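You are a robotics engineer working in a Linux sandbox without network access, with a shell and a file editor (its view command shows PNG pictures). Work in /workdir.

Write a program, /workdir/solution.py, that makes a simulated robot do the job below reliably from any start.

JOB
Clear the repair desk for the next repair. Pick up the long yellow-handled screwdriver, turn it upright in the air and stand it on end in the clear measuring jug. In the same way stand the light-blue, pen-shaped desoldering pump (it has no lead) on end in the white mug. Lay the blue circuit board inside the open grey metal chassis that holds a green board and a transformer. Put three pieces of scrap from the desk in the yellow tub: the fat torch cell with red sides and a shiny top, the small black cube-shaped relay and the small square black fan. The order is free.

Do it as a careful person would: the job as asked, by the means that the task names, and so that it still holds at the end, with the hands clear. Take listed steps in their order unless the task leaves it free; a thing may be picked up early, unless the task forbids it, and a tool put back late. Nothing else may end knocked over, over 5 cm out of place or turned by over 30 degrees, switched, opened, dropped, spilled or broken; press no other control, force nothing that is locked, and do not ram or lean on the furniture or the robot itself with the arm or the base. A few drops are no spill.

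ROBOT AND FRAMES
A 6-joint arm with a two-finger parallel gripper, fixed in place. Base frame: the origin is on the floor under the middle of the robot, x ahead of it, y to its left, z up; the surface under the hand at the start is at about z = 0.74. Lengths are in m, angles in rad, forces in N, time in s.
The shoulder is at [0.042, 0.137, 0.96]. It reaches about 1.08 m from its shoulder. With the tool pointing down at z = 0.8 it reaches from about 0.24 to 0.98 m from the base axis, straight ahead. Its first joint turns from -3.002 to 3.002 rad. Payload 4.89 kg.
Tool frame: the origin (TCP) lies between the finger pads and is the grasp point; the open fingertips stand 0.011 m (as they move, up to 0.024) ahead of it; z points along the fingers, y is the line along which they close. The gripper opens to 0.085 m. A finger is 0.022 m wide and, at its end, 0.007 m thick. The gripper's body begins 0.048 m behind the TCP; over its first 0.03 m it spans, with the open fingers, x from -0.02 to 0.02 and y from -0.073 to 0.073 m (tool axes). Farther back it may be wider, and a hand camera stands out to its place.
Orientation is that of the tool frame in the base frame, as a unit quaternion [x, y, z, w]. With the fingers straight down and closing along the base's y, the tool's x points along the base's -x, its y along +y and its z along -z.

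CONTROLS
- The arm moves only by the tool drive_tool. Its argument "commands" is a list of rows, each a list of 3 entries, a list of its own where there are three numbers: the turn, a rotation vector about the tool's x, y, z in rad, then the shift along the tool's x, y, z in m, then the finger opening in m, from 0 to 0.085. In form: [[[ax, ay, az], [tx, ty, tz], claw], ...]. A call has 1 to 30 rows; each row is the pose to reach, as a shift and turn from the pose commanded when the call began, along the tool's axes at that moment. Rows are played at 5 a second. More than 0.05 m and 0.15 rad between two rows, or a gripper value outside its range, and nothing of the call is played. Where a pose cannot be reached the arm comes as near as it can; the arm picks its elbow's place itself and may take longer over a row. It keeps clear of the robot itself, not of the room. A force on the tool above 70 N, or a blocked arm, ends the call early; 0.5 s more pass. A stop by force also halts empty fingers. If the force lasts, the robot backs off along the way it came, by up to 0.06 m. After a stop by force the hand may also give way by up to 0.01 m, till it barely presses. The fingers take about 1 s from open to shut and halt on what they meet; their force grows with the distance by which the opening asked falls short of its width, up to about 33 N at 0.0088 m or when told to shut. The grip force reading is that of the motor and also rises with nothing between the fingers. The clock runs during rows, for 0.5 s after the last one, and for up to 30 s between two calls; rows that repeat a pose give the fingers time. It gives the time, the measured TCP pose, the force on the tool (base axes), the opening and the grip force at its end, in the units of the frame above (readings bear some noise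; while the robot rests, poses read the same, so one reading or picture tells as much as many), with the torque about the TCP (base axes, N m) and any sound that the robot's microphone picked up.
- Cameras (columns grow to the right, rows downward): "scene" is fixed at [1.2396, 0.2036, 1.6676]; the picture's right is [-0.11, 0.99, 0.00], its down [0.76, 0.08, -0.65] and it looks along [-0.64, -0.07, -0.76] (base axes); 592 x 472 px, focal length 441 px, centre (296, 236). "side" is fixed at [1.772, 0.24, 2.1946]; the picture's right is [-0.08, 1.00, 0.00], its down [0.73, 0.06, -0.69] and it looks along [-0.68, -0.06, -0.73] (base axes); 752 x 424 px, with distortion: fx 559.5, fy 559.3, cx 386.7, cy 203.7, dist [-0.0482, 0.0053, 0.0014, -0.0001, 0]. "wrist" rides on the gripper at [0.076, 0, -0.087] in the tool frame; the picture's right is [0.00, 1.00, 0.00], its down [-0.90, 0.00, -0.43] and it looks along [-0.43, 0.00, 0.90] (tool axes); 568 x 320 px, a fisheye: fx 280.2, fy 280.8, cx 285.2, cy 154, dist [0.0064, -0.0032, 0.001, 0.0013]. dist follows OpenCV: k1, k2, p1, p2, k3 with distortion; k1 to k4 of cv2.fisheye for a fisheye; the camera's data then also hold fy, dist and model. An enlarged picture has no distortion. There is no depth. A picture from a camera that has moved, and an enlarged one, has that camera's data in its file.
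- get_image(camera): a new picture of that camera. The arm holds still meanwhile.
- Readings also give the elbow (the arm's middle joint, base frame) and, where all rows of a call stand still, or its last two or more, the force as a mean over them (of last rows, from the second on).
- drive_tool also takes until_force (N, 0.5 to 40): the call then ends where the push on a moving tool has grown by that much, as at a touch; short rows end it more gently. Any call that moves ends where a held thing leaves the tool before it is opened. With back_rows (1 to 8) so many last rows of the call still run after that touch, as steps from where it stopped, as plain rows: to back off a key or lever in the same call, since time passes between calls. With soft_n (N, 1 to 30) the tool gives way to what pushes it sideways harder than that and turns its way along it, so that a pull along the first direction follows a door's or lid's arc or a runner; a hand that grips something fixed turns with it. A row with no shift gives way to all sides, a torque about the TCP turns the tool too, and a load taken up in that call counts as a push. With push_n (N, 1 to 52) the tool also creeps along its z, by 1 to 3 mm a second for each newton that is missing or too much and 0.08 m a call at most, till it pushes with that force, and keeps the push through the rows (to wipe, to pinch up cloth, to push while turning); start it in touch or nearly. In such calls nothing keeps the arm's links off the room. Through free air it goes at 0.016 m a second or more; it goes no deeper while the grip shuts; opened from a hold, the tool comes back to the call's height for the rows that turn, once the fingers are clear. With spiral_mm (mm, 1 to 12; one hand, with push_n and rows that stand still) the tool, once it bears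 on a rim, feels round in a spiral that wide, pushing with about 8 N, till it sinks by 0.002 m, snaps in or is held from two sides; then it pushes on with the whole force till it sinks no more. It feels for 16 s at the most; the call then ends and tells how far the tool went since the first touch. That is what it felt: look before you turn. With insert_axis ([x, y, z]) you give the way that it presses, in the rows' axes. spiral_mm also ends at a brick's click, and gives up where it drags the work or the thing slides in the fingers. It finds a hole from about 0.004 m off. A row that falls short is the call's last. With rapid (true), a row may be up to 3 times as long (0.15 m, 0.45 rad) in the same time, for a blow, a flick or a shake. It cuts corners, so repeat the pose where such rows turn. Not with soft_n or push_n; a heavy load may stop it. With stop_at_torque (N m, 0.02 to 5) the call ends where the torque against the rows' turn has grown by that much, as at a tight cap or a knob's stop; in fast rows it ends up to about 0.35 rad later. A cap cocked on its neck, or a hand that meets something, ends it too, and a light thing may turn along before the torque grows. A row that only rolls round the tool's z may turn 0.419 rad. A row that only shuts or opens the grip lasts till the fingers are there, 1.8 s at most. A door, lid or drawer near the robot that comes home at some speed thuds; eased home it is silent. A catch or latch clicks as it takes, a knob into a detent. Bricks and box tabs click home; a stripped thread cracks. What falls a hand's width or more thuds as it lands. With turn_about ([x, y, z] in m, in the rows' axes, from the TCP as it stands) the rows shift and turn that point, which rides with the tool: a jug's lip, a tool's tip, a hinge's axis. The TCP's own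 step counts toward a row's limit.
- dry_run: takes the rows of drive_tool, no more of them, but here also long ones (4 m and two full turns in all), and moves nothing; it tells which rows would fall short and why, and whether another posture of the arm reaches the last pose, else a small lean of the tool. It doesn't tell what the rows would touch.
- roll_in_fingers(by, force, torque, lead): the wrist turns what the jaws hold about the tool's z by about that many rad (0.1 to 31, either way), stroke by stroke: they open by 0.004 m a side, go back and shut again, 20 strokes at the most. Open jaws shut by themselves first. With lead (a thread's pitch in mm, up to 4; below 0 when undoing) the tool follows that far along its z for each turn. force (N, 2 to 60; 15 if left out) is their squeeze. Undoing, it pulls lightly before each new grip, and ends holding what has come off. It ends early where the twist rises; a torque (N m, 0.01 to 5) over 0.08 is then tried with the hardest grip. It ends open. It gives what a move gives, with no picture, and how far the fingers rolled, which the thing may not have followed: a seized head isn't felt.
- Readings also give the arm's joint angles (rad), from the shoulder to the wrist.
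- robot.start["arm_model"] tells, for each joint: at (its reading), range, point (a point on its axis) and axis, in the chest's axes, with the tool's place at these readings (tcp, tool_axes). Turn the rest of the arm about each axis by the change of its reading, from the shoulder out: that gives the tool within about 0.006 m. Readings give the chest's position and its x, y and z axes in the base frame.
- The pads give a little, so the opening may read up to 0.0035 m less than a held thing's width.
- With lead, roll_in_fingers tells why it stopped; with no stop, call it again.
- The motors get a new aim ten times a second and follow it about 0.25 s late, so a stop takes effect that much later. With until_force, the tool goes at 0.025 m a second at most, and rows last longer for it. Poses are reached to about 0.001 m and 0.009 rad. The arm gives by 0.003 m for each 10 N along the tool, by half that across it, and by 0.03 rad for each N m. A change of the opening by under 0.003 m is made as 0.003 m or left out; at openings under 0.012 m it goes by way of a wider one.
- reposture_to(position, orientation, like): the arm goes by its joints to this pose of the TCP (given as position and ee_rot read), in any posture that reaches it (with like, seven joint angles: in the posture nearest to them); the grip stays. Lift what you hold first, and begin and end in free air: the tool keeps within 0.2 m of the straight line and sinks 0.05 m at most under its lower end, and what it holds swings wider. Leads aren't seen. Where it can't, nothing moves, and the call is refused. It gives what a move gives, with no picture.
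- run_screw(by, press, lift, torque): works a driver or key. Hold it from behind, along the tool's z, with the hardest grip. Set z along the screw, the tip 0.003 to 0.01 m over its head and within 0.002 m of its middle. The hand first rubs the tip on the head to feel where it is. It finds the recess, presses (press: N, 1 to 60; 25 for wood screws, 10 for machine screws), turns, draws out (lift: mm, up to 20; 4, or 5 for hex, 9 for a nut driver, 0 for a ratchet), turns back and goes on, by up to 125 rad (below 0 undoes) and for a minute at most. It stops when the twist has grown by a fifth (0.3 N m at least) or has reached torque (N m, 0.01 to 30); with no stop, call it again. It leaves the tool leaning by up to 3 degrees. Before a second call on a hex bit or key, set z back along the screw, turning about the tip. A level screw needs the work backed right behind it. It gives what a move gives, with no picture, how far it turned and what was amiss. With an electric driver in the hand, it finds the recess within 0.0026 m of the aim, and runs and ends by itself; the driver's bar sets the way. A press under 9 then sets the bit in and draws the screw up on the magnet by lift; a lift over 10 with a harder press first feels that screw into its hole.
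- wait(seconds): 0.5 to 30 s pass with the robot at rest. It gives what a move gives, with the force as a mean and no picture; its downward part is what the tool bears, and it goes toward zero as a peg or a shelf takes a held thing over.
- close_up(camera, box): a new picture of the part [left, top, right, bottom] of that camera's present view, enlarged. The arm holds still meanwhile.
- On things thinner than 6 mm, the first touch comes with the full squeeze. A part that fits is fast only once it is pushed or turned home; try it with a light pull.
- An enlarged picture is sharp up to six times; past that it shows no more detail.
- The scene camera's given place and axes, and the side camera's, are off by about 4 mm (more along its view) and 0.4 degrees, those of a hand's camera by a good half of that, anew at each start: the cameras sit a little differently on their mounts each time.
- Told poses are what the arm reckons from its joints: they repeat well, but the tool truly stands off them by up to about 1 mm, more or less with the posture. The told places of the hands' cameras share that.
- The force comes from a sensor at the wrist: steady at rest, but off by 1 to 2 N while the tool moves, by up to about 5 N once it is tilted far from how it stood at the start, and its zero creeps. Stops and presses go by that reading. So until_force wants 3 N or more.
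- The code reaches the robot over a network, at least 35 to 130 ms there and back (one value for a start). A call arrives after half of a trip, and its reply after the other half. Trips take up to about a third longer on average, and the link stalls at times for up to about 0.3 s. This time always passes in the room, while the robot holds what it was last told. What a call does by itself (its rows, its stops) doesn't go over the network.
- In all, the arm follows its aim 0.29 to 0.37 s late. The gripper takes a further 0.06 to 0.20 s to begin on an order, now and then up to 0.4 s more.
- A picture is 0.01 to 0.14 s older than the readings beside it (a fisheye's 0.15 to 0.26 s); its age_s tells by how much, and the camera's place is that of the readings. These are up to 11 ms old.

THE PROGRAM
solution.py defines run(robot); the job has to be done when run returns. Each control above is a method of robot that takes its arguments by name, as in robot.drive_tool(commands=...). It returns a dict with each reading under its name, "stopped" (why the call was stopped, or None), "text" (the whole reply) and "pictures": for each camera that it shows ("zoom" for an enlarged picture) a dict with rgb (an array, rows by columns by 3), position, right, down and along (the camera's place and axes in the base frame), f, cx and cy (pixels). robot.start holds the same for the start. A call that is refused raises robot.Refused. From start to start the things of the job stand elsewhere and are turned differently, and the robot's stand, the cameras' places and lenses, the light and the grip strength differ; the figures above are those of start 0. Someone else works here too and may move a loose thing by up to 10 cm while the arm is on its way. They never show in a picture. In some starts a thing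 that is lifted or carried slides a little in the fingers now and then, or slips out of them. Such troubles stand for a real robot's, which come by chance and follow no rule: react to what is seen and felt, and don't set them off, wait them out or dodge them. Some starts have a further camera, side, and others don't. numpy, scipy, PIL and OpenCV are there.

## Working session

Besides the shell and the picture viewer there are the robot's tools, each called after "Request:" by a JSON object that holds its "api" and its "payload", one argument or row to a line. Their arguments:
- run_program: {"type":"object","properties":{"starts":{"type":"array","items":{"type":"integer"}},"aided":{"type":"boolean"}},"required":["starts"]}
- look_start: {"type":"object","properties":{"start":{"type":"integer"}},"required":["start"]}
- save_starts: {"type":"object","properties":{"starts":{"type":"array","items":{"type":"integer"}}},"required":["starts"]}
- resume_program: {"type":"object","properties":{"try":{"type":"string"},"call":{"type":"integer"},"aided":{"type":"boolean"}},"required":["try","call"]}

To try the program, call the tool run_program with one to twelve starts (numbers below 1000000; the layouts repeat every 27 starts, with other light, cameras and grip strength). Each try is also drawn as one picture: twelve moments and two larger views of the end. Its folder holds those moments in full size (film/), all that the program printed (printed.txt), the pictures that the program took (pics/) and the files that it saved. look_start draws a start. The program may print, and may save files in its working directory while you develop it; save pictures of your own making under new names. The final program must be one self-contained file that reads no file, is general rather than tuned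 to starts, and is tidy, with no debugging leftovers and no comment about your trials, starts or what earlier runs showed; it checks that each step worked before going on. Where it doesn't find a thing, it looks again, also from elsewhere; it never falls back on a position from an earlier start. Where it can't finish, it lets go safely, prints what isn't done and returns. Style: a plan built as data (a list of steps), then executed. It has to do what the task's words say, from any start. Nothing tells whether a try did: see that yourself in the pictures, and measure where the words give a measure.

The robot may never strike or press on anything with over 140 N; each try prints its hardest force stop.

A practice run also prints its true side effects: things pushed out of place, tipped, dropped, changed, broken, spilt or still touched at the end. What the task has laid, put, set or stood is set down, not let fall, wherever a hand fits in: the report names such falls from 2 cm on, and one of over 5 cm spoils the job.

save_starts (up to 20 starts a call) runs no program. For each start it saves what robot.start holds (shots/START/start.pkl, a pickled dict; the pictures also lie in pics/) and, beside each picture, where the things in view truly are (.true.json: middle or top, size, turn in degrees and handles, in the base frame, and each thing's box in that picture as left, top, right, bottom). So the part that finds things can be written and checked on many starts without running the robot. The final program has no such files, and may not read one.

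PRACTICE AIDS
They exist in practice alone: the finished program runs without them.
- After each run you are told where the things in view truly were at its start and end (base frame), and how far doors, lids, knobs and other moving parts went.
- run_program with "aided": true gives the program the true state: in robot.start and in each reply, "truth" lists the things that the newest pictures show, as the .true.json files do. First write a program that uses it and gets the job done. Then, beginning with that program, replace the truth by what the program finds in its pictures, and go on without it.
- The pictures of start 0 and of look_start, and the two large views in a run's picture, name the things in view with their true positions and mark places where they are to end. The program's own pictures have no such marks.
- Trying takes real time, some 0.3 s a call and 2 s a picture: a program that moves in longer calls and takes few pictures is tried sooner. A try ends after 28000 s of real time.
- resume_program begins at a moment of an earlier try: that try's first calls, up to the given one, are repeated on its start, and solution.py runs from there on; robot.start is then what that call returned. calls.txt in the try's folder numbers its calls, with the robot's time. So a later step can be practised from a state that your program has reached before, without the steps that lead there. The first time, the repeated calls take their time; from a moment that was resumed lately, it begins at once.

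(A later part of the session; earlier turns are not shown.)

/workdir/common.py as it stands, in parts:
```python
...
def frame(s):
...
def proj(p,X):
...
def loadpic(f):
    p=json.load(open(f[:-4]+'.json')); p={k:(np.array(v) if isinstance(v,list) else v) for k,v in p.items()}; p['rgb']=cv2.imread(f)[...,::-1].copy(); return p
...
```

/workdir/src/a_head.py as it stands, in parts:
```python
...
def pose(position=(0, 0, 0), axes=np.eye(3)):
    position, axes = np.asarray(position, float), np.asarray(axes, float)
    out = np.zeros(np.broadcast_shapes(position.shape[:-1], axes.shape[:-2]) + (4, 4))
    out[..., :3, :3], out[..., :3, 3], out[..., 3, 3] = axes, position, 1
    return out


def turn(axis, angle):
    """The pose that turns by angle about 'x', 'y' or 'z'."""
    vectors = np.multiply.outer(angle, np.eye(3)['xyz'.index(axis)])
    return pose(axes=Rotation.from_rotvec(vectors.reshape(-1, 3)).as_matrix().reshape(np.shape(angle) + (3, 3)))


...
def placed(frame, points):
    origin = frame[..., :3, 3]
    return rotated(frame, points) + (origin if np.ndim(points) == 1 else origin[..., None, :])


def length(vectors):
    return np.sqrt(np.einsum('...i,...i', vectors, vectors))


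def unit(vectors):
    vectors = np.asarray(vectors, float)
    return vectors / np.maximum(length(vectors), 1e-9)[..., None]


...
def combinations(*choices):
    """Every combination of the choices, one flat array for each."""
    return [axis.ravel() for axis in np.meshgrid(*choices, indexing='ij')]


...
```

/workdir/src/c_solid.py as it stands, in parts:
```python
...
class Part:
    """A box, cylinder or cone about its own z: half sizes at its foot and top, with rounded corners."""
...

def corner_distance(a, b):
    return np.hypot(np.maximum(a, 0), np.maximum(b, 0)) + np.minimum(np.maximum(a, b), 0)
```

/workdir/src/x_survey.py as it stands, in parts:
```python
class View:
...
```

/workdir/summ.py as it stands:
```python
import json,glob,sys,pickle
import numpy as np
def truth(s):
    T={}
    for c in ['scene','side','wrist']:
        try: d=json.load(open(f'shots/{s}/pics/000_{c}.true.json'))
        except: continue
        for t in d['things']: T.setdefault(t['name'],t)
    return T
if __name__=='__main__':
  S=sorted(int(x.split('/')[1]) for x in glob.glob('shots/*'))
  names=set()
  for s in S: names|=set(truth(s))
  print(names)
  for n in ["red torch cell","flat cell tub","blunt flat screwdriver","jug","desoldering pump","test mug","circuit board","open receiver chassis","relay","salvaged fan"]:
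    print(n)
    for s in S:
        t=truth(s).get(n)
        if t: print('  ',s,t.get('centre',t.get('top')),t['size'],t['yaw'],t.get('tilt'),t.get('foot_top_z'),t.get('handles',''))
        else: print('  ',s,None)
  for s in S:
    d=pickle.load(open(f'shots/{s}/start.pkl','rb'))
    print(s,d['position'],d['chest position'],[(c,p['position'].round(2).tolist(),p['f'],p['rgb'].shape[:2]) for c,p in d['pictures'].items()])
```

Request:
{"api": "run_program", "payload": {
  "starts": [1,4,6,10,18,20,21,23],
  "aided": true
}}

```text
start 1: the program ran to its end; ended at 42 s after 31 calls; force stops 0; side effects: none; picture: runs/006_start1/film.png
truly, at the start (base frame, m): red torch cell middle [0.427, -0.295, 0.771], turned -52.0 degrees; flat cell tub middle [0.291, -0.734, 0.78], turned 152.0 degrees; blunt flat screwdriver middle [0.392, -0.221, 0.75], turned -154.0 degrees; jug top [0.452, -0.638, 0.744], turned -135.0 degrees; desoldering pump middle [0.549, -0.102, 0.75], turned 161.0 degrees; circuit board middle [0.242, -0.918, 0.747], turned -164.0 degrees; open receiver chassis middle [0.124, -0.527, 0.772], turned -127.0 degrees; relay middle [0.399, -0.925, 0.752], turned 158.0 degrees; salvaged fan middle [0.515, -0.741, 0.75], turned -89.0 degrees; yellow penlight cell middle [0.552, -0.291, 0.759], turned 163.0 degrees; open-backed remote middle [0.537, -0.339, 0.751], turned 163.0 degrees; open-backed remote power button middle [0.517, -0.406, 0.764], slid to -0.0 (shut 0.0, open 0.003); pliers middle [0.376, -0.412, 0.748], turned -135.0 degrees; test mug middle [0.204, -0.284, 0.787], turned -9.0 degrees; relay middle [0.665, -0.283, 0.752], turned -115.0 degrees
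truly, at the end (base frame, m): red torch cell middle [0.427, -0.295, 0.771], turned -52.0 degrees; flat cell tub middle [0.291, -0.734, 0.78], turned 152.0 degrees; blunt flat screwdriver middle [0.392, -0.221, 0.75], turned -154.0 degrees; jug top [0.452, -0.638, 0.744], turned -135.0 degrees; desoldering pump middle [0.549, -0.102, 0.75], turned 161.0 degrees; test mug top [0.187, -0.281, 0.747], turned -9.0 degrees; circuit board middle [0.242, -0.918, 0.747], turned -164.0 degrees; open receiver chassis middle [0.124, -0.527, 0.772], turned -127.0 degrees; relay middle [0.399, -0.925, 0.752], turned 158.0 degrees; salvaged fan middle [0.515, -0.741, 0.75], turned -89.0 degrees; remote tester middle [0.509, -0.544, 0.777], turned -160.0 degrees; capacitor tester test button middle [0.775, -0.585, 0.94], slid to -0.0 (shut 0.0, open 0.003); capacitor discharger discharge button middle [0.652, -0.52, 0.778], slid to -0.0 (shut 0.0, open 0.003); measuring jug middle [0.442, -0.648, 0.812], turned -135.0 degrees; remote tester power switch middle [0.464, -0.52, 0.771], turned to -0.0 degrees (shut 0.0, open 44.0); reservoir capacitor middle [0.626, -0.435, 0.765], turned -135.0 degrees
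truly, parts that move: open-backed remote power button slides from 0 (shut) to 3 (open) mm: -0 at the start, -0 to -0 on the way, -0 at the end; bench power supply power switch turns from 0 (shut) to 44 (open) degrees: -0 at the start, -0 to -0 on the way, -0 at the end; capacitor tester test button slides from 0 (shut) to 3 (open) mm: -0 at the start, -0 to -0 on the way, -0 at the end; bench power supply voltage knob turns from -90 (shut) to 90 (open) degrees: -90 at the start, -90 to -90 on the way, -90 at the end; yellow clamp lamp top switch turns from 0 (shut) to 44 (open) degrees: -0 at the start, -0 to -0 on the way, -0 at the end; second salvaged fan rotor turns from 0 (shut) to 360 (open) degrees: 0 at the start, 0 to 0 on the way, 0 at the end; remote tester power switch turns from 0 (shut) to 44 (open) degrees: -0 at the start, -0 to -0 on the way, -0 at the end; capacitor discharger discharge button slides from 0 (shut) to 3 (open) mm: -0 at the start, -0 to -0 on the way, -0 at the end

start 4: the program ran to its end; ended at 40 s after 31 calls; force stops 0; side effects: none; picture: runs/006_start4/film.png
truly, at the start (base frame, m): red torch cell middle [0.328, 0.105, 0.771], turned 104.0 degrees; flat cell tub middle [0.778, -0.35, 0.78], turned 83.0 degrees; blunt flat screwdriver middle [0.419, 0.06, 0.75], turned 180.0 degrees; jug top [0.771, -0.132, 0.744], turned -90.0 degrees; desoldering pump middle [0.406, 0.239, 0.75], turned 158.0 degrees; test mug top [0.426, -0.019, 0.747], turned -105.0 degrees; circuit board middle [0.912, -0.107, 0.747], turned -173.0 degrees; open receiver chassis middle [0.43, -0.285, 0.772], turned -95.0 degrees; relay middle [0.962, 0.004, 0.752], turned 177.0 degrees; salvaged fan middle [0.974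, -0.273, 0.75], turned 26.0 degrees; ring choke middle [0.522, -0.459, 0.747], turned 94.0 degrees; yellow clamp lamp top switch middle [0.745, -0.485, 1.153], turned to -0.0 degrees (shut 0.0, open 44.0); thick copper wire spool middle [0.573, -0.567, 0.77], turned -41.0 degrees; speaker driver middle [0.655, -0.497, 0.757], turned -129.0 degrees; circuit board middle [0.407, -0.682, 0.747], turned 0.0 degrees; medium capacitor middle [0.661, -0.591, 0.76], turned 46.0 degrees
truly, at the end (base frame, m): red torch cell middle [0.328, 0.105, 0.771], turned 104.0 degrees; flat cell tub middle [0.778, -0.35, 0.78], turned 83.0 degrees; blunt flat screwdriver middle [0.419, 0.06, 0.75], turned 180.0 degrees; jug top [0.771, -0.132, 0.744], turned -90.0 degrees; desoldering pump middle [0.406, 0.239, 0.75], turned 158.0 degrees; circuit board middle [0.912, -0.107, 0.747], turned -173.0 degrees; open receiver chassis middle [0.43, -0.285, 0.772], turned -95.0 degrees; relay middle [0.962, 0.004, 0.752], turned 177.0 degrees; salvaged fan middle [0.974, -0.273, 0.75], turned 26.0 degrees; capacitor tester test button middle [0.962, 0.134, 0.94], slid to -0.0 (shut 0.0, open 0.003); measuring jug middle [0.771, -0.146, 0.812], turned -90.0 degrees; remote tester middle [0.745, -0.025, 0.777], turned -115.0 degrees; remote tester power switch middle [0.696, -0.039, 0.771], turned to -0.0 degrees (shut 0.0, open 44.0); open-backed remote power button middle [0.653, 0.078, 0.764], slid to -0.0 (shut 0.0, open 0.003); stubby screwdriver middle [0.64, -0.05, 0.756], turned -80.0 degrees
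truly, parts that move: yellow clamp lamp top switch turns from 0 (shut) to 44 (open) degrees: -0 at the start, -0 to -0 on the way, -0 at the end; bench power supply power switch turns from 0 (shut) to 44 (open) degrees: -0 at the start, -0 to -0 on the way, -0 at the end; capacitor tester test button slides from 0 (shut) to 3 (open) mm: -0 at the start, -0 to -0 on the way, -0 at the end; bench power supply voltage knob turns from -90 (shut) to 90 (open) degrees: -90 at the start, -90 to -90 on the way, -90 at the end; capacitor discharger discharge button slides from 0 (shut) to 3 (open) mm: -0 at the start, -0 to -0 on the way, -0 at the end; remote tester power switch turns from 0 (shut) to 44 (open) degrees: -0 at the start, -0 to -0 on the way, -0 at the end; open-backed remote power button slides from 0 (shut) to 3 (open) mm: -0 at the start, -0 to -0 on the way, -0 at the end

start 6: the program ran to its end; ended at 38 s after 31 calls; force stops 0; side effects: none; picture: runs/006_start6/film.png
truly, at the start (base frame, m): red torch cell middle [0.395, 0.341, 0.771], turned -45.0 degrees; flat cell tub middle [0.673, -0.286, 0.78], turned 135.0 degrees; blunt flat screwdriver middle [0.492, 0.239, 0.75], turned -86.0 degrees; jug top [0.771, -0.082, 0.744], turned -90.0 degrees; desoldering pump middle [0.3, 0.326, 0.75], turned -98.0 degrees; circuit board middle [0.79, -0.439, 0.747], turned -112.0 degrees; open receiver chassis middle [0.427, -0.243, 0.772], turned -6.0 degrees; relay middle [0.801, -0.325, 0.752], turned -105.0 degrees; salvaged fan middle [1.048, -0.312, 0.75], turned -92.0 degrees; yellow penlight cell middle [0.596, 0.235, 0.759], turned -152.0 degrees; test mug middle [0.376, -0.016, 0.787], turned 103.0 degrees;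 open-backed remote middle [0.62, 0.19, 0.751], turned -152.0 degrees; pliers middle [0.557, 0.024, 0.748], turned -90.0 degrees
truly, at the end (base frame, m): red torch cell middle [0.395, 0.341, 0.771], turned -45.0 degrees; flat cell tub middle [0.673, -0.286, 0.78], turned 135.0 degrees; blunt flat screwdriver middle [0.492, 0.239, 0.75], turned -86.0 degrees; jug top [0.771, -0.082, 0.744], turned -90.0 degrees; desoldering pump middle [0.3, 0.326, 0.75], turned -98.0 degrees; test mug top [0.38, -0.033, 0.747], turned 103.0 degrees; circuit board middle [0.79, -0.439, 0.747], turned -112.0 degrees; open receiver chassis middle [0.427, -0.243, 0.772], turned -6.0 degrees; relay middle [0.801, -0.325, 0.752], turned -105.0 degrees; salvaged fan middle [1.048, -0.312, 0.75], turned -92.0 degrees; yellow clamp lamp top switch middle [0.745, -0.435, 1.153], turned to -0.0 degrees (shut 0.0, open 44.0); measuring jug middle [0.771, -0.096, 0.812], turned -90.0 degrees; remote tester power switch middle [0.696, 0.011, 0.771], turned to -0.0 degrees (shut 0.0, open 44.0); remote tester middle [0.745, 0.025, 0.777], turned -115.0 degrees; stubby screwdriver middle [0.64, 0.0, 0.756], turned -80.0 degrees; speaker driver middle [0.655, -0.447, 0.757], turned -129.0 degrees
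truly, parts that move: capacitor tester test button slides from 0 (shut) to 3 (open) mm: -0 at the start, -0 to -0 on the way, -0 at the end; bench power supply power switch turns from 0 (shut) to 44 (open) degrees: -0 at the start, -0 to -0 on the way, -0 at the end; yellow clamp lamp top switch turns from 0 (shut) to 44 (open) degrees: -0 at the start, -0 to -0 on the way, -0 at the end; remote tester power switch turns from 0 (shut) to 44 (open) degrees: -0 at the start, -0 to -0 on the way, -0 at the end

start 10: the program ran to its end; ended at 42 s after 31 calls; force stops 0; side effects: none; picture: runs/006_start10/film.png
truly, at the start (base frame, m): red torch cell middle [0.39, -0.141, 0.771], turned 77.0 degrees; flat cell tub middle [0.278, -0.739, 0.78], turned -104.0 degrees; blunt flat screwdriver middle [0.339, -0.254, 0.75], turned 135.0 degrees; jug top [0.452, -0.638, 0.744], turned -135.0 degrees; desoldering pump middle [0.51, -0.03, 0.75], turned 33.0 degrees; test mug top [0.17, -0.276, 0.747], turned 46.0 degrees; circuit board middle [0.248, -0.937, 0.747], turned 48.0 degrees; open receiver chassis middle [0.106, -0.544, 0.772], turned -46.0 degrees; relay middle [0.499, -0.925, 0.752], turned -148.0 degrees; salvaged fan middle [0.6, -0.751, 0.75], turned -137.0 degrees; test mug middle [0.182, -0.263, 0.787], turned 46.0 degrees; pliers middle [0.376, -0.412, 0.748], turned -135.0 degrees; stubby screwdriver middle [0.417, -0.488, 0.756], turned -125.0 degrees; remote tester power switch middle [0.464, -0.52, 0.771], turned to -0.0 degrees (shut 0.0, open 44.0); measuring jug middle [0.441, -0.648, 0.812], turned -135.0 degrees; open-backed remote power button middle [0.517, -0.406, 0.764], slid to -0.0 (shut 0.0, open 0.003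)
truly, at the end (base frame, m): red torch cell middle [0.39, -0.141, 0.771], turned 77.0 degrees; flat cell tub middle [0.278, -0.739, 0.78], turned -104.0 degrees; blunt flat screwdriver middle [0.339, -0.254, 0.75], turned 135.0 degrees; jug top [0.452, -0.638, 0.744], turned -135.0 degrees; desoldering pump middle [0.51, -0.03, 0.75], turned 33.0 degrees; test mug top [0.17, -0.276, 0.747], turned 46.0 degrees; circuit board middle [0.248, -0.937, 0.747], turned 48.0 degrees; open receiver chassis middle [0.106, -0.544, 0.772], turned -46.0 degrees; relay middle [0.499, -0.925, 0.752], turned -148.0 degrees; salvaged fan middle [0.6, -0.751, 0.75], turned -137.0 degrees; remote tester middle [0.509, -0.544, 0.777], turned -160.0 degrees; capacitor tester test button middle [0.775, -0.585, 0.94], slid to -0.0 (shut 0.0, open 0.003); capacitor discharger discharge button middle [0.652, -0.52, 0.778], slid to -0.0 (shut 0.0, open 0.003); measuring jug middle [0.441, -0.648, 0.812], turned -135.0 degrees; remote tester power switch middle [0.464, -0.52, 0.771], turned to -0.0 degrees (shut 0.0, open 44.0); reservoir capacitor middle [0.626, -0.435, 0.765], turned -135.0 degrees
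truly, parts that move: remote tester power switch turns from 0 (shut) to 44 (open) degrees: -0 at the start, -0 to -0 on the way, -0 at the end; open-backed remote power button slides from 0 (shut) to 3 (open) mm: -0 at the start, -0 to -0 on the way, -0 at the end; yellow clamp lamp top switch turns from 0 (shut) to 44 (open) degrees: -0 at the start, -0 to -0 on the way, -0 at the end; capacitor tester test button slides from 0 (shut) to 3 (open) mm: -0 at the start, -0 to -0 on the way, -0 at the end; bench power supply power switch turns from 0 (shut) to 44 (open) degrees: -0 at the start, -0 to -0 on the way, -0 at the end; bench power supply voltage knob turns from -90 (shut) to 90 (open) degrees: -90 at the start, -90 to -90 on the way, -90 at the end; second salvaged fan rotor turns from 0 (shut) to 360 (open) degrees: -0 at the start, -0 to -0 on the way, -0 at the end; capacitor discharger discharge button slides from 0 (shut) to 3 (open) mm: -0 at the start, -0 to -0 on the way, -0 at the end

start 18: the program ran to its end; ended at 47 s after 32 calls; force stops 0; side effects: none; picture: runs/006_start18/film.png
truly, at the start (base frame, m): red torch cell middle [0.276, -0.084, 0.771], turned 98.0 degrees; flat cell tub middle [0.805, -0.348, 0.78], turned 0.0 degrees; blunt flat screwdriver middle [0.369, 0.01, 0.75], turned 180.0 degrees; jug top [0.721, -0.182, 0.744], turned -90.0 degrees; desoldering pump middle [0.317, 0.23, 0.75], turned 65.0 degrees; test mug top [0.361, -0.076, 0.747], turned 11.0 degrees; circuit board middle [1.0, -0.341, 0.747], turned 34.0 degrees; open receiver chassis middle [0.332, -0.276, 0.772], turned -2.0 degrees; relay middle [0.916, -0.244, 0.752], turned 163.0 degrees; salvaged fan middle [0.904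, -0.158, 0.75], turned 96.0 degrees; test mug middle [0.379, -0.073, 0.787], turned 11.0 degrees; pliers middle [0.507, -0.076, 0.748], turned -90.0 degrees; stubby screwdriver middle [0.59, -0.1, 0.756], turned -80.0 degrees; open-backed remote power button middle [0.603, 0.028, 0.764], slid to -0.0 (shut 0.0, open 0.003); open-backed remote middle [0.57, 0.09, 0.751], turned -152.0 degrees; remote tester middle [0.695, -0.075, 0.777], turned -115.0 degrees
truly, at the end (base frame, m): red torch cell middle [0.276, -0.084, 0.771], turned 98.0 degrees; flat cell tub middle [0.805, -0.348, 0.78], turned 0.0 degrees; blunt flat screwdriver middle [0.369, 0.01, 0.75], turned 180.0 degrees; jug top [0.721, -0.182, 0.744], turned -90.0 degrees; desoldering pump middle [0.317, 0.23, 0.75], turned 65.0 degrees; test mug top [0.361, -0.076, 0.747], turned 11.0 degrees; circuit board middle [1.0, -0.341, 0.747], turned 34.0 degrees; open receiver chassis middle [0.332, -0.276, 0.772], turned -2.0 degrees; relay middle [0.916, -0.244, 0.752], turned 163.0 degrees; salvaged fan middle [0.904, -0.158, 0.75], turned 96.0 degrees; measuring jug middle [0.721, -0.196, 0.812], turned -90.0 degrees; remote tester middle [0.695, -0.075, 0.777], turned -115.0 degrees; capacitor discharger discharge button middle [0.779, 0.043, 0.778], slid to -0.0 (shut 0.0, open 0.003); capacitor discharger middle [0.82, 0.025, 0.757], turned -90.0 degrees; second salvaged fan rotor middle [0.904, -0.158, 0.751], turned to -0.0 degrees (shut 0.0, open 360.0); stubby screwdriver middle [0.59, -0.1, 0.756], turned -80.0 degrees
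truly, parts that move: open-backed remote power button slides from 0 (shut) to 3 (open) mm: -0 at the start, -0 to -0 on the way, -0 at the end; yellow clamp lamp top switch turns from 0 (shut) to 44 (open) degrees: -0 at the start, -0 to -0 on the way, -0 at the end; capacitor tester test button slides from 0 (shut) to 3 (open) mm: -0 at the start, -0 to -0 on the way, -0 at the end; bench power supply power switch turns from 0 (shut) to 44 (open) degrees: -0 at the start, -0 to -0 on the way, -0 at the end; bench power supply voltage knob turns from -90 (shut) to 90 (open) degrees: -90 at the start, -90 to -90 on the way, -90 at the end; second salvaged fan rotor turns from 0 (shut) to 360 (open) degrees: -0 at the start, -0 to -0 on the way, -0 at the end; capacitor discharger discharge button slides from 0 (shut) to 3 (open) mm: -0 at the start, -0 to -0 on the way, -0 at the end

start 20: the program ran to its end; ended at 42 s after 31 calls; force stops 0; side effects: none; picture: runs/006_start20/film.png
truly, at the start (base frame, m): red torch cell middle [0.132, 0.655, 0.771], turned -17.0 degrees; flat cell tub middle [0.653, 0.288, 0.78], turned 41.0 degrees; blunt flat screwdriver middle [0.161, 0.487, 0.75], turned 144.0 degrees; jug top [0.603, 0.487, 0.744], turned -45.0 degrees; desoldering pump middle [0.038, 0.38, 0.75], turned 132.0 degrees; test mug top [0.248, 0.282, 0.747], turned -21.0 degrees; circuit board middle [0.824, 0.31, 0.747], turned -146.0 degrees; open receiver chassis middle [0.453, 0.124, 0.772], turned -153.0 degrees; relay middle [0.701, 0.721, 0.752], turned -83.0 degrees; salvaged fan middle [0.692, 0.6, 0.75], turned -31.0 degrees; measuring jug middle [0.613, 0.477, 0.812], turned -45.0 degrees; remote tester power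 switch middle [0.484, 0.499, 0.771], turned to -0.0 degrees (shut 0.0, open 44.0); stubby screwdriver middle [0.453, 0.453, 0.756], turned -35.0 degrees; remote tester middle [0.509, 0.544, 0.777], turned -70.0 degrees; pliers middle [0.377, 0.411, 0.748], turned -45.0 degrees; open-backed remote power button middle [0.371, 0.552, 0.764], slid to -0.0 (shut 0.0, open 0.003)
truly, at the end (base frame, m): red torch cell middle [0.132, 0.655, 0.771], turned -17.0 degrees; flat cell tub middle [0.653, 0.288, 0.78], turned 41.0 degrees; blunt flat screwdriver middle [0.161, 0.487, 0.75], turned 144.0 degrees; jug top [0.603, 0.487, 0.744], turned -45.0 degrees; desoldering pump middle [0.038, 0.38, 0.75], turned 132.0 degrees; test mug top [0.248, 0.282, 0.747], turned -21.0 degrees; circuit board middle [0.824, 0.31, 0.747], turned -146.0 degrees; open receiver chassis middle [0.453, 0.124, 0.772], turned -153.0 degrees; relay middle [0.701, 0.721, 0.752], turned -83.0 degrees; salvaged fan middle [0.692, 0.6, 0.75], turned -31.0 degrees; yellow clamp lamp top switch middle [0.834, 0.219, 1.153], turned to -0.0 degrees (shut 0.0, open 44.0); measuring jug middle [0.613, 0.477, 0.812], turned -45.0 degrees; remote tester middle [0.509, 0.544, 0.777], turned -70.0 degrees; remote tester power switch middle [0.484, 0.499, 0.771], turned to -0.0 degrees (shut 0.0, open 44.0); stubby screwdriver middle [0.453, 0.453, 0.756], turned -35.0 degrees; second salvaged fan rotor middle [0.692, 0.6, 0.751], turned to 0.0 degrees (shut 0.0, open 360.0)
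truly, parts that move: remote tester power switch turns from 0 (shut) to 44 (open) degrees: -0 at the start, -0 to -0 on the way, -0 at the end; open-backed remote power button slides from 0 (shut) to 3 (open) mm: -0 at the start, -0 to -0 on the way, -0 at the end; yellow clamp lamp top switch turns from 0 (shut) to 44 (open) degrees: -0 at the start, -0 to -0 on the way, -0 at the end; capacitor tester test button slides from 0 (shut) to 3 (open) mm: -0 at the start, -0 to -0 on the way, -0 at the end; second salvaged fan rotor turns from 0 (shut) to 360 (open) degrees: 0 at the start, 0 to 0 on the way, 0 at the end; capacitor discharger discharge button slides from 0 (shut) to 3 (open) mm: -0 at the start, -0 to -0 on the way, -0 at the end

start 21: the program ran to its end; ended at 45 s after 31 calls; force stops 0; side effects: none; picture: runs/006_start21/film.png
truly, at the start (base frame, m): red torch cell middle [0.047, 0.549, 0.771], turned 45.0 degrees; flat cell tub middle [0.554, 0.336, 0.78], turned -49.0 degrees; blunt flat screwdriver middle [0.169, 0.401, 0.75], turned -48.0 degrees; jug top [0.741, 0.443, 0.744], turned -50.0 degrees; desoldering pump middle [-0.001, 0.43, 0.75], turned -75.0 degrees; circuit board middle [0.864, 0.216, 0.747], turned -48.0 degrees; open receiver chassis middle [0.456, 0.124, 0.772], turned -37.0 degrees; relay middle [0.68, 0.651, 0.752], turned -49.0 degrees; salvaged fan middle [0.906, 0.497, 0.75], turned 13.0 degrees; yellow penlight cell middle [0.22, 0.552, 0.759], turned -107.0 degrees; relay middle [0.212, 0.665, 0.752], turned -25.0 degrees; open-backed remote middle [0.269, 0.537, 0.751], turned -107.0 degrees; open-backed remote power button middle [0.336, 0.517, 0.764], slid to -0.0 (shut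 0.0, open 0.003); medium capacitor middle [0.286, 0.704, 0.76], turned -45.0 degrees; large capacitor middle [0.332, 0.672, 0.762], turned -45.0 degrees; blue torch cell middle [0.141, 0.806, 0.771], turned -45.0 degrees
truly, at the end (base frame, m): red torch cell middle [0.047, 0.549, 0.771], turned 45.0 degrees; flat cell tub middle [0.554, 0.336, 0.78], turned -49.0 degrees; blunt flat screwdriver middle [0.169, 0.401, 0.75], turned -48.0 degrees; jug top [0.741, 0.443, 0.744], turned -50.0 degrees; desoldering pump middle [-0.001, 0.43, 0.75], turned -75.0 degrees; circuit board middle [0.864, 0.216, 0.747], turned -48.0 degrees; open receiver chassis middle [0.456, 0.124, 0.772], turned -37.0 degrees; relay middle [0.68, 0.651, 0.752], turned -49.0 degrees; salvaged fan middle [0.906, 0.497, 0.75], turned 13.0 degrees; yellow clamp lamp top switch middle [0.799, 0.183, 1.153], turned to -0.0 degrees (shut 0.0, open 44.0); remote tester middle [0.474, 0.509, 0.777], turned -70.0 degrees; capacitor tester test button middle [0.515, 0.775, 0.94], slid to -0.0 (shut 0.0, open 0.003); measuring jug middle [0.751, 0.432, 0.812], turned -50.0 degrees; remote tester power switch middle [0.449, 0.464, 0.771], turned to -0.0 degrees (shut 0.0, open 44.0); stubby screwdriver middle [0.417, 0.417, 0.756], turned -35.0 degrees; capacitor discharger discharge button middle [0.45, 0.652, 0.778], slid to -0.0 (shut 0.0, open 0.003)
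truly, parts that move: open-backed remote power button slides from 0 (shut) to 3 (open) mm: -0 at the start, -0 to -0 on the way, -0 at the end; capacitor tester test button slides from 0 (shut) to 3 (open) mm: -0 at the start, -0 to -0 on the way, -0 at the end; yellow clamp lamp top switch turns from 0 (shut) to 44 (open) degrees: -0 at the start, -0 to -0 on the way, -0 at the end; second salvaged fan rotor turns from 0 (shut) to 360 (open) degrees: -0 at the start, -0 to -0 on the way, -0 at the end; capacitor discharger discharge button slides from 0 (shut) to 3 (open) mm: -0 at the start, -0 to -0 on the way, -0 at the end; remote tester power switch turns from 0 (shut) to 44 (open) degrees: -0 at the start, -0 to -0 on the way, -0 at the end

start 23: the program ran to its end; ended at 42 s after 31 calls; force stops 0; side effects: none; picture: runs/006_start23/film.png
truly, at the start (base frame, m): red torch cell middle [0.444, -0.041, 0.771], turned -27.0 degrees; flat cell tub middle [0.627, -0.265, 0.78], turned 170.0 degrees; blunt flat screwdriver middle [0.403, 0.303, 0.75], turned 103.0 degrees; jug top [0.721, -0.082, 0.744], turned -90.0 degrees; desoldering pump middle [0.262, 0.176, 0.75], turned -99.0 degrees; test mug top [0.351, 0.012, 0.747], turned -148.0 degrees; circuit board middle [0.859, -0.239, 0.747], turned 144.0 degrees; open receiver chassis middle [0.374, -0.269, 0.772], turned 0.0 degrees; relay middle [0.869, 0.048, 0.752], turned -8.0 degrees; salvaged fan middle [0.997, -0.284, 0.75], turned -176.0 degrees; open-backed remote power button middle [0.603, 0.128, 0.764], slid to -0.0 (shut 0.0, open 0.003); pliers middle [0.507, 0.024, 0.748], turned -90.0 degrees; test mug middle [0.336, 0.002, 0.787], turned -148.0 degrees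; stubby screwdriver middle [0.59, 0.0, 0.756], turned -80.0 degrees; remote tester middle [0.695, 0.025, 0.777], turned -115.0 degrees; open-backed remote middle [0.57, 0.19, 0.751], turned -152.0 degrees
truly, at the end (base frame, m): red torch cell middle [0.444, -0.041, 0.771], turned -27.0 degrees; flat cell tub middle [0.627, -0.265, 0.78], turned 170.0 degrees; blunt flat screwdriver middle [0.403, 0.303, 0.75], turned 103.0 degrees; jug top [0.721, -0.082, 0.744], turned -90.0 degrees; desoldering pump middle [0.262, 0.176, 0.75], turned -99.0 degrees; test mug top [0.351, 0.012, 0.747], turned -148.0 degrees; circuit board middle [0.859, -0.239, 0.747], turned 144.0 degrees; open receiver chassis middle [0.374, -0.269, 0.772], turned 0.0 degrees; relay middle [0.869, 0.048, 0.752], turned -8.0 degrees; salvaged fan middle [0.997, -0.284, 0.75], turned -176.0 degrees; yellow clamp lamp top switch middle [0.694, -0.435, 1.153], turned to -0.0 degrees (shut 0.0, open 44.0); measuring jug middle [0.721, -0.096, 0.812], turned -90.0 degrees; remote tester middle [0.695, 0.025, 0.777], turned -115.0 degrees; remote tester power switch middle [0.646, 0.01, 0.771], turned to -0.0 degrees (shut 0.0, open 44.0); stubby screwdriver middle [0.59, 0.0, 0.756], turned -80.0 degrees; dead steam cleaner middle [0.91, -0.472, 0.907], turned -90.0 degrees
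truly, parts that move: open-backed remote power button slides from 0 (shut) to 3 (open) mm: -0 at the start, -0 to -0 on the way, -0 at the end; capacitor tester test button slides from 0 (shut) to 3 (open) mm: -0 at the start, -0 to -0 on the way, -0 at the end; bench power supply power switch turns from 0 (shut) to 44 (open) degrees: -0 at the start, -0 to -0 on the way, -0 at the end; bench power supply voltage knob turns from -90 (shut) to 90 (open) degrees: -90 at the start, -90 to -90 on the way, -90 at the end; yellow clamp lamp top switch turns from 0 (shut) to 44 (open) degrees: -0 at the start, -0 to -0 on the way, -0 at the end; second salvaged fan rotor turns from 0 (shut) to 360 (open) degrees: -0 at the start, -0 to -0 on the way, -0 at the end; capacitor discharger discharge button slides from 0 (shut) to 3 (open) mm: -0 at the start, -0 to -0 on the way, -0 at the end; remote tester power switch turns from 0 (shut) to 44 (open) degrees: -0 at the start, -0 to -0 on the way, -0 at the end
```

```bash
cd /workdir
cat > src/d_shapes.py <<'E'
class Shape:
    """A thing as a set of parts, the first of them its main body, with sample points on its edges and faces."""

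    def __init__(self, *parts, symmetry=1, clear=False):
        self.parts, self.symmetry, self.clear = parts, symmetry, clear
        self.corners = np.concatenate([np.concatenate(part.outline()) for part in parts])
        self.middle = (self.corners.min(0) + self.corners.max(0)) / 2
        self.half = np.ptp(self.corners, axis=0) / 2
        self.radius = length(self.half)
        edges, faces = zip(*(part.samples() for part in parts if part.weight))
        self.edges = [np.array(column) for column in zip(*sum(edges, []))]
        self.faces = [np.array(column) for column in zip(*sum(faces, []))]


def at(x, y, z=0.0):
    return pose((x, y, z))


def lying(height):
    """The frame of a round part that lies along x."""
    return at(0, 0, height) @ turn('y', np.pi / 2)


SHAPES = {
    'lamp': Shape(
        Part(0.0665, (0.245, 0.275), 'yellow', top=0.062, rounding=1),
        Part(0.062, (0.275, 0.305), 'yellow', top=0.05, rounding=1),
        Part(0.05, (0.305, 0.33), 'yellow', top=0.032, rounding=1),
        Part(0.032, (0.33, 0.395), 'yellow', top=0.027, rounding=1),
        Part(0.012, (0.395, 0.43), rounding=1, weight=0), symmetry=0),
    'steam cleaner': Shape(
        Part((0.11, 0.07), (0, 0.24), 'slate', top=(0.092, 0.055), rounding=1),
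        Part((0.092, 0.055), (0.24, 0.335), 'slate', top=(0.05, 0.03), rounding=1), symmetry=2),
    'cabinet': Shape(
        Part((0.075, 0.2), (0, 0.28), 'wood'), symmetry=2),
    'tub': Shape(
        Part((0.062, 0.047), (0, 0.08), 'yellow', top=(0.065, 0.05), rounding=0.22, wall=0.003),
        Part((0.06, 0.045), (0, 0.003), weight=0), symmetry=2),
    'chassis': Shape(
        Part((0.065, 0.06), (0.008, 0.01), lid='green', frame=at(-0.05, -0.018)),
        Part((0.0015, 0.1), (0, 0.047), 'slate', frame=at(-0.1285, 0)),
        Part((0.0015, 0.1), (0, 0.047), 'slate', frame=at(0.1285, 0)),
        Part((0.127, 0.003), (0, 0.047), 'slate', frame=at(0, 0.096)),
        Part((0.035, 0.0145), (0.004, 0.064), 'slate', frame=at(0.074, 0.032)),
        Part((0.024, 0.031), (0.012, 0.052), frame=at(0.073, 0.031), weight=0),
        Part((0.049, 0.02), (0, 0.008), frame=at(0.074, 0.032), weight=0),
        Part((0.05, 0.035), (0.01, 0.024), frame=at(-0.053, -0.017), weight=0),
        Part((0.128, 0.097), (0, 0.003), weight=0.3),
        *[Part(0.0045, (0, 0.04), 'slate', frame=at(x, -0.094)) for x in (-0.11, -0.06, 0.018, 0.097)]),
    'mug': Shape(
        Part(0.038, (0, 0.095), top=0.039, rounding=1, wall=0.004),
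        Part(0.035, (0.094, 0.095), rounding=1, wall=0.0001, weight=0.5),
        Part(0.036, (0, 0.007), rounding=1, weight=0),
        Part((0.03, 0.034), (-0.007, 0.007), rounding=1, wall=0.007, frame=at(0.047, 0, 0.05) @ turn('x', np.pi / 2))),
    'jug': Shape(
        Part(0.047, (0, 0.145), top=0.059, rounding=1, wall=0.003),
        Part(0.045, (0, 0.004), rounding=1),
        Part((0.006, 0.011), (0.026, 0.135), frame=at(0.094, 0)),
        Part((0.02, 0.011), (0.125, 0.138), frame=at(0.077, 0)),
        Part((0.002, 0.004), (0.11, 0.145), top=(0.008, 0.02), frame=at(-0.063, 0), weight=0), clear=True),
    'board': Shape(
        Part((0.0408, 0.0345), (0, 0.002), 'blue'),
        Part((0.036, 0.022), (0.002, 0.015), frame=at(-0.002, 0.003), weight=0), symmetry=2),
    'fan': Shape(
        Part(0.0297, (0, 0.02), 'black', rounding=1),
        Part(0.009, (0.018, 0.0195), lid='white', rounding=1, weight=3),
        *[Part(0.0045, (0, 0.02), 'black', frame=at(x, y)) for x in (-0.0255, 0.0255) for y in (-0.0255, 0.0255)],
        symmetry=4),
    'relay': Shape(
        Part((0.0145, 0.011), (0, 0.024), 'black'),
        Part((0.022, 0.002), (0.002, 0.004), weight=0), symmetry=2),
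    'cell': Shape(
        Part(0.0165, (0, 0.06), 'red', lid='white', rounding=1), symmetry=0),
    'screwdriver': Shape(
        Part(0.0113, (-0.101, -0.01), 'yellow', rounding=1, frame=lying(0.0105)),
        Part(0.003, (-0.01, 0.101), rounding=1, frame=lying(0.0105))),
    'pump': Shape(
        Part(0.0095, (-0.06, 0.06), 'cyan', rounding=1, frame=lying(0.0095)),
        Part(0.005, (-0.09, -0.06), 'black', rounding=1, frame=lying(0.0095)),
        Part(0.003, (0.06, 0.09), 'white', rounding=1, frame=lying(0.0095))),
}


E
python3 - <<'E'
s=open('/workdir/src/c_solid.py').read()
s=s.replace('''

def corner_distance''','''
    def outline(self):
        """The corner points round the foot and round the top."""
        quarter, share = combinations(np.arange(4), (np.arange(5) + 0.5) / 5 if self.rounding else [0.5])
        angle = (quarter + share) * np.pi / 2
        way = np.stack([np.cos(angle), np.sin(angle)], -1)
        rings = []
        for half, height in zip((self.foot, self.top), self.span):
            corner = self.rounding * half.min()
            rings.append(placed(self.frame, np.c_[np.sign(way) * (half - corner) + corner * way, 0 * angle + height]))
        return rings

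    def samples(self):
        """Edge samples (point, run, the normals of both faces, sharp) and face samples (point, area, colour)."""
        foot, top = self.outline()
        up = self.frame[:3, 2]
        next_foot, next_top = np.roll(foot, -1, 0), np.roll(top, -1, 0)
        areas = np.cross(next_top - foot, top - next_foot) / 2
        edges, faces = [], []
        for k, side in enumerate(unit(areas)):
            for a, b, other, sharp in ((top[k], next_top[k], up, True), (foot[k], next_foot[k], -up, True),
                                       (foot[k], top[k], unit(areas[k - 1]), not self.rounding)):
                count = int(np.clip(np.sqrt(length(b - a) / 0.002), 1, 10))
                edges += [(a + (b - a) * (n + 0.5) / count, self.weight * (b - a) / count, side, other, sharp)
                          for n in range(count)]
            steps = (0.12, 0.5, 0.88)
            for across in steps if length(next_top[k] - top[k]) > 0.015 else (0.5,):
                low, high = foot[k] + across * (next_foot[k] - foot[k]), top[k] + across * (next_top[k] - top[k])
                share = self.weight / 3 / (3 if length(next_top[k] - top[k]) > 0.015 else 1)
                wedge = np.cross(top[k] - top.mean(0), next_top[k] - top.mean(0)) / 2
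                for step in steps:
                    faces += [(low + step * (high - low), share * areas[k], self.colour or ''),
                              (top.mean(0) + 0.9 * np.sqrt(step) * (high - top.mean(0)), share * wedge,
                               self.lid or self.colour or '')]
        return edges, faces


def corner_distance''')
open('/workdir/src/c_solid.py','w').write(s)
E
cat > cs.py <<'E'
from common import *
# colour statistics
for d in sorted(glob.glob('runs/00[56]_*')):
    s=int(d.split('start')[1]); meta=json.load(open(d+'/meta.json')); F=sorted(glob.glob(d+'/pics/*zoom.png')); T=truth(s); R,t=frame(s)
    pts={'white':R@[.75,-.02,.74]+t,'mat':R@[.5,.56,.74]+t,'pump':T['desoldering pump']['centre'],'board':T['circuit board']['centre'],'scr':T['blunt flat screwdriver']['handles'][0],'clean':R@[.865,-.32,.85]+t,'wood':R@[.85,.45,.78]+t}
    for cam in ['wrist','scene']:
        out=f'{s:2d}{cam[0]} '
        for n,X in pts.items():
            L=[]
            for m,f in zip(meta,F):
                if m['cam']!=cam: continue
                p=loadpic(f); u,v=proj(p,X).astype(int); r=12 if n=='board' else 3
                if 15<u<550 and 15<v<400: L.append(np.median(p['rgb'][v-r:v+r,u-r:u+r].reshape(-1,3),0))
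            if L:
                h=cv2.cvtColor(np.float32(L)[None]/255,cv2.COLOR_RGB2HSV)[0]; out+='%s %3.0f %.2f %.2f-%.2f|'%(n[:2],np.median(h[:,0]),np.median(h[:,1]),h[:,2].min(),h[:,2].max())
            else: out+=' '*21+'|'
        print(out)
E
python3 cs.py
```

```text
25w wh 182 0.08 0.71-0.82|ma 204 0.32 0.47-0.57|pu 199 0.59 0.66-0.98|bo 221 0.39 0.24-0.79|sc  52 0.55 0.69-1.00|cl 227 0.15 0.23-0.23|wo  45 0.25 0.29-0.31|
25s wh 175 0.06 0.76-0.76|ma 202 0.25 0.53-0.53|pu 198 0.72 0.63-0.63|bo 217 0.56 0.46-0.46|sc  49 0.80 0.73-0.73|                     |wo  42 0.30 0.64-0.64|
 1w wh 137 0.02 0.75-0.84|ma 202 0.24 0.45-0.60|pu 198 0.59 0.85-0.97|bo 224 0.48 0.27-0.35|sc  47 0.66 0.83-1.00|                     |wo  35 0.31 0.34-0.39|
 1s wh 196 0.14 0.82-0.82|ma 205 0.35 0.65-0.65|pu 197 0.63 0.99-0.99|bo 219 0.53 0.28-0.30|sc  61 0.53 0.91-0.91|cl 217 0.22 0.26-0.27|                     |
10w wh 167 0.07 0.44-0.60|ma 202 0.27 0.33-0.47|pu 198 0.62 0.63-0.73|bo 219 0.55 0.18-0.24|sc  47 0.64 0.67-0.91|                     |wo 100 0.16 0.23-0.25|
10s wh  60 0.05 0.25-0.25|ma 202 0.24 0.49-0.49|pu 198 0.60 0.76-0.76|bo 180 0.03 0.36-0.36|sc  48 0.61 0.96-0.96|cl 230 0.11 0.22-0.22|wo  41 0.30 0.28-0.28|
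18w wh 180 0.08 0.57-0.63|ma 203 0.31 0.32-0.56|pu 199 0.68 0.75-0.91|bo 199 0.37 0.27-0.44|sc  49 0.59 0.78-0.98|                     |wo 203 0.24 0.35-0.39|
18s wh  69 0.03 0.60-0.61|ma 202 0.19 0.46-0.46|pu 196 0.54 0.35-0.35|bo  42 0.05 1.00-1.00|sc  46 0.76 0.65-0.65|cl  10 0.13 0.18-0.18|wo  37 0.36 0.62-0.62|
20w wh 156 0.05 0.59-0.66|ma 203 0.27 0.34-0.47|pu 198 0.63 0.73-0.80|bo 223 0.57 0.30-0.35|sc  47 0.66 0.69-0.77|                     |                     |
20s wh 120 0.02 0.61-0.61|ma 204 0.23 0.41-0.41|pu 198 0.70 0.48-0.48|bo 226 0.36 0.33-0.33|sc  47 0.85 0.59-0.59|                     |wo  37 0.32 0.58-0.58|
21w wh 184 0.07 0.79-0.84|ma 202 0.30 0.43-0.60|pu 195 0.56 0.91-1.00|bo 124 0.48 0.20-0.66|sc  51 0.62 0.93-1.00|                     |wo 125 0.24 0.31-0.44|
21s wh 172 0.07 0.72-0.72|ma 199 0.27 0.58-0.58|pu 197 0.68 0.82-0.82|bo 226 0.27 0.33-0.33|sc  49 0.83 0.80-0.80|cl 220 0.16 0.26-0.26|wo 205 0.23 0.52-0.52|
23w wh 190 0.10 0.86-0.94|ma 203 0.33 0.51-0.55|pu 194 0.57 0.99-1.00|bo 223 0.58 0.60-0.64|sc  55 0.61 0.87-1.00|cl  50 0.77 0.62-0.62|wo 203 0.25 0.45-0.46|
23s wh 180 0.11 0.96-0.96|ma 199 0.33 0.68-0.69|pu 184 0.44 0.99-0.99|bo 218 0.61 0.60-0.60|sc  60 0.62 1.00-1.00|cl 206 0.11 0.25-0.25|wo  51 0.70 0.56-0.56|
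 4w wh 190 0.09 0.65-0.67|ma 205 0.32 0.37-0.50|pu 200 0.69 0.65-0.90|bo 222 0.57 0.41-0.45|sc  49 0.60 0.60-0.92|                     |wo  48 0.22 0.26-0.28|
 4s wh 195 0.12 0.67-0.67|ma 205 0.32 0.44-0.45|pu 200 0.70 0.72-0.72|bo 213 0.22 0.59-0.59|sc  52 0.73 0.78-0.78|cl 240 0.11 0.16-0.16|wo  48 0.20 0.59-0.59|
 6w wh 160 0.04 0.75-0.81|ma 201 0.26 0.44-0.56|pu 196 0.59 0.91-0.92|bo 223 0.43 0.22-0.26|sc  48 0.68 0.80-0.97|                     |wo  41 0.30 0.34-0.39|
 6s wh 120 0.00 1.00-1.00|ma 201 0.33 0.84-0.84|pu 182 0.48 1.00-1.00|bo 219 0.48 0.36-0.36|sc  56 0.69 1.00-1.00|cl 211 0.15 0.35-0.35|                     |
```

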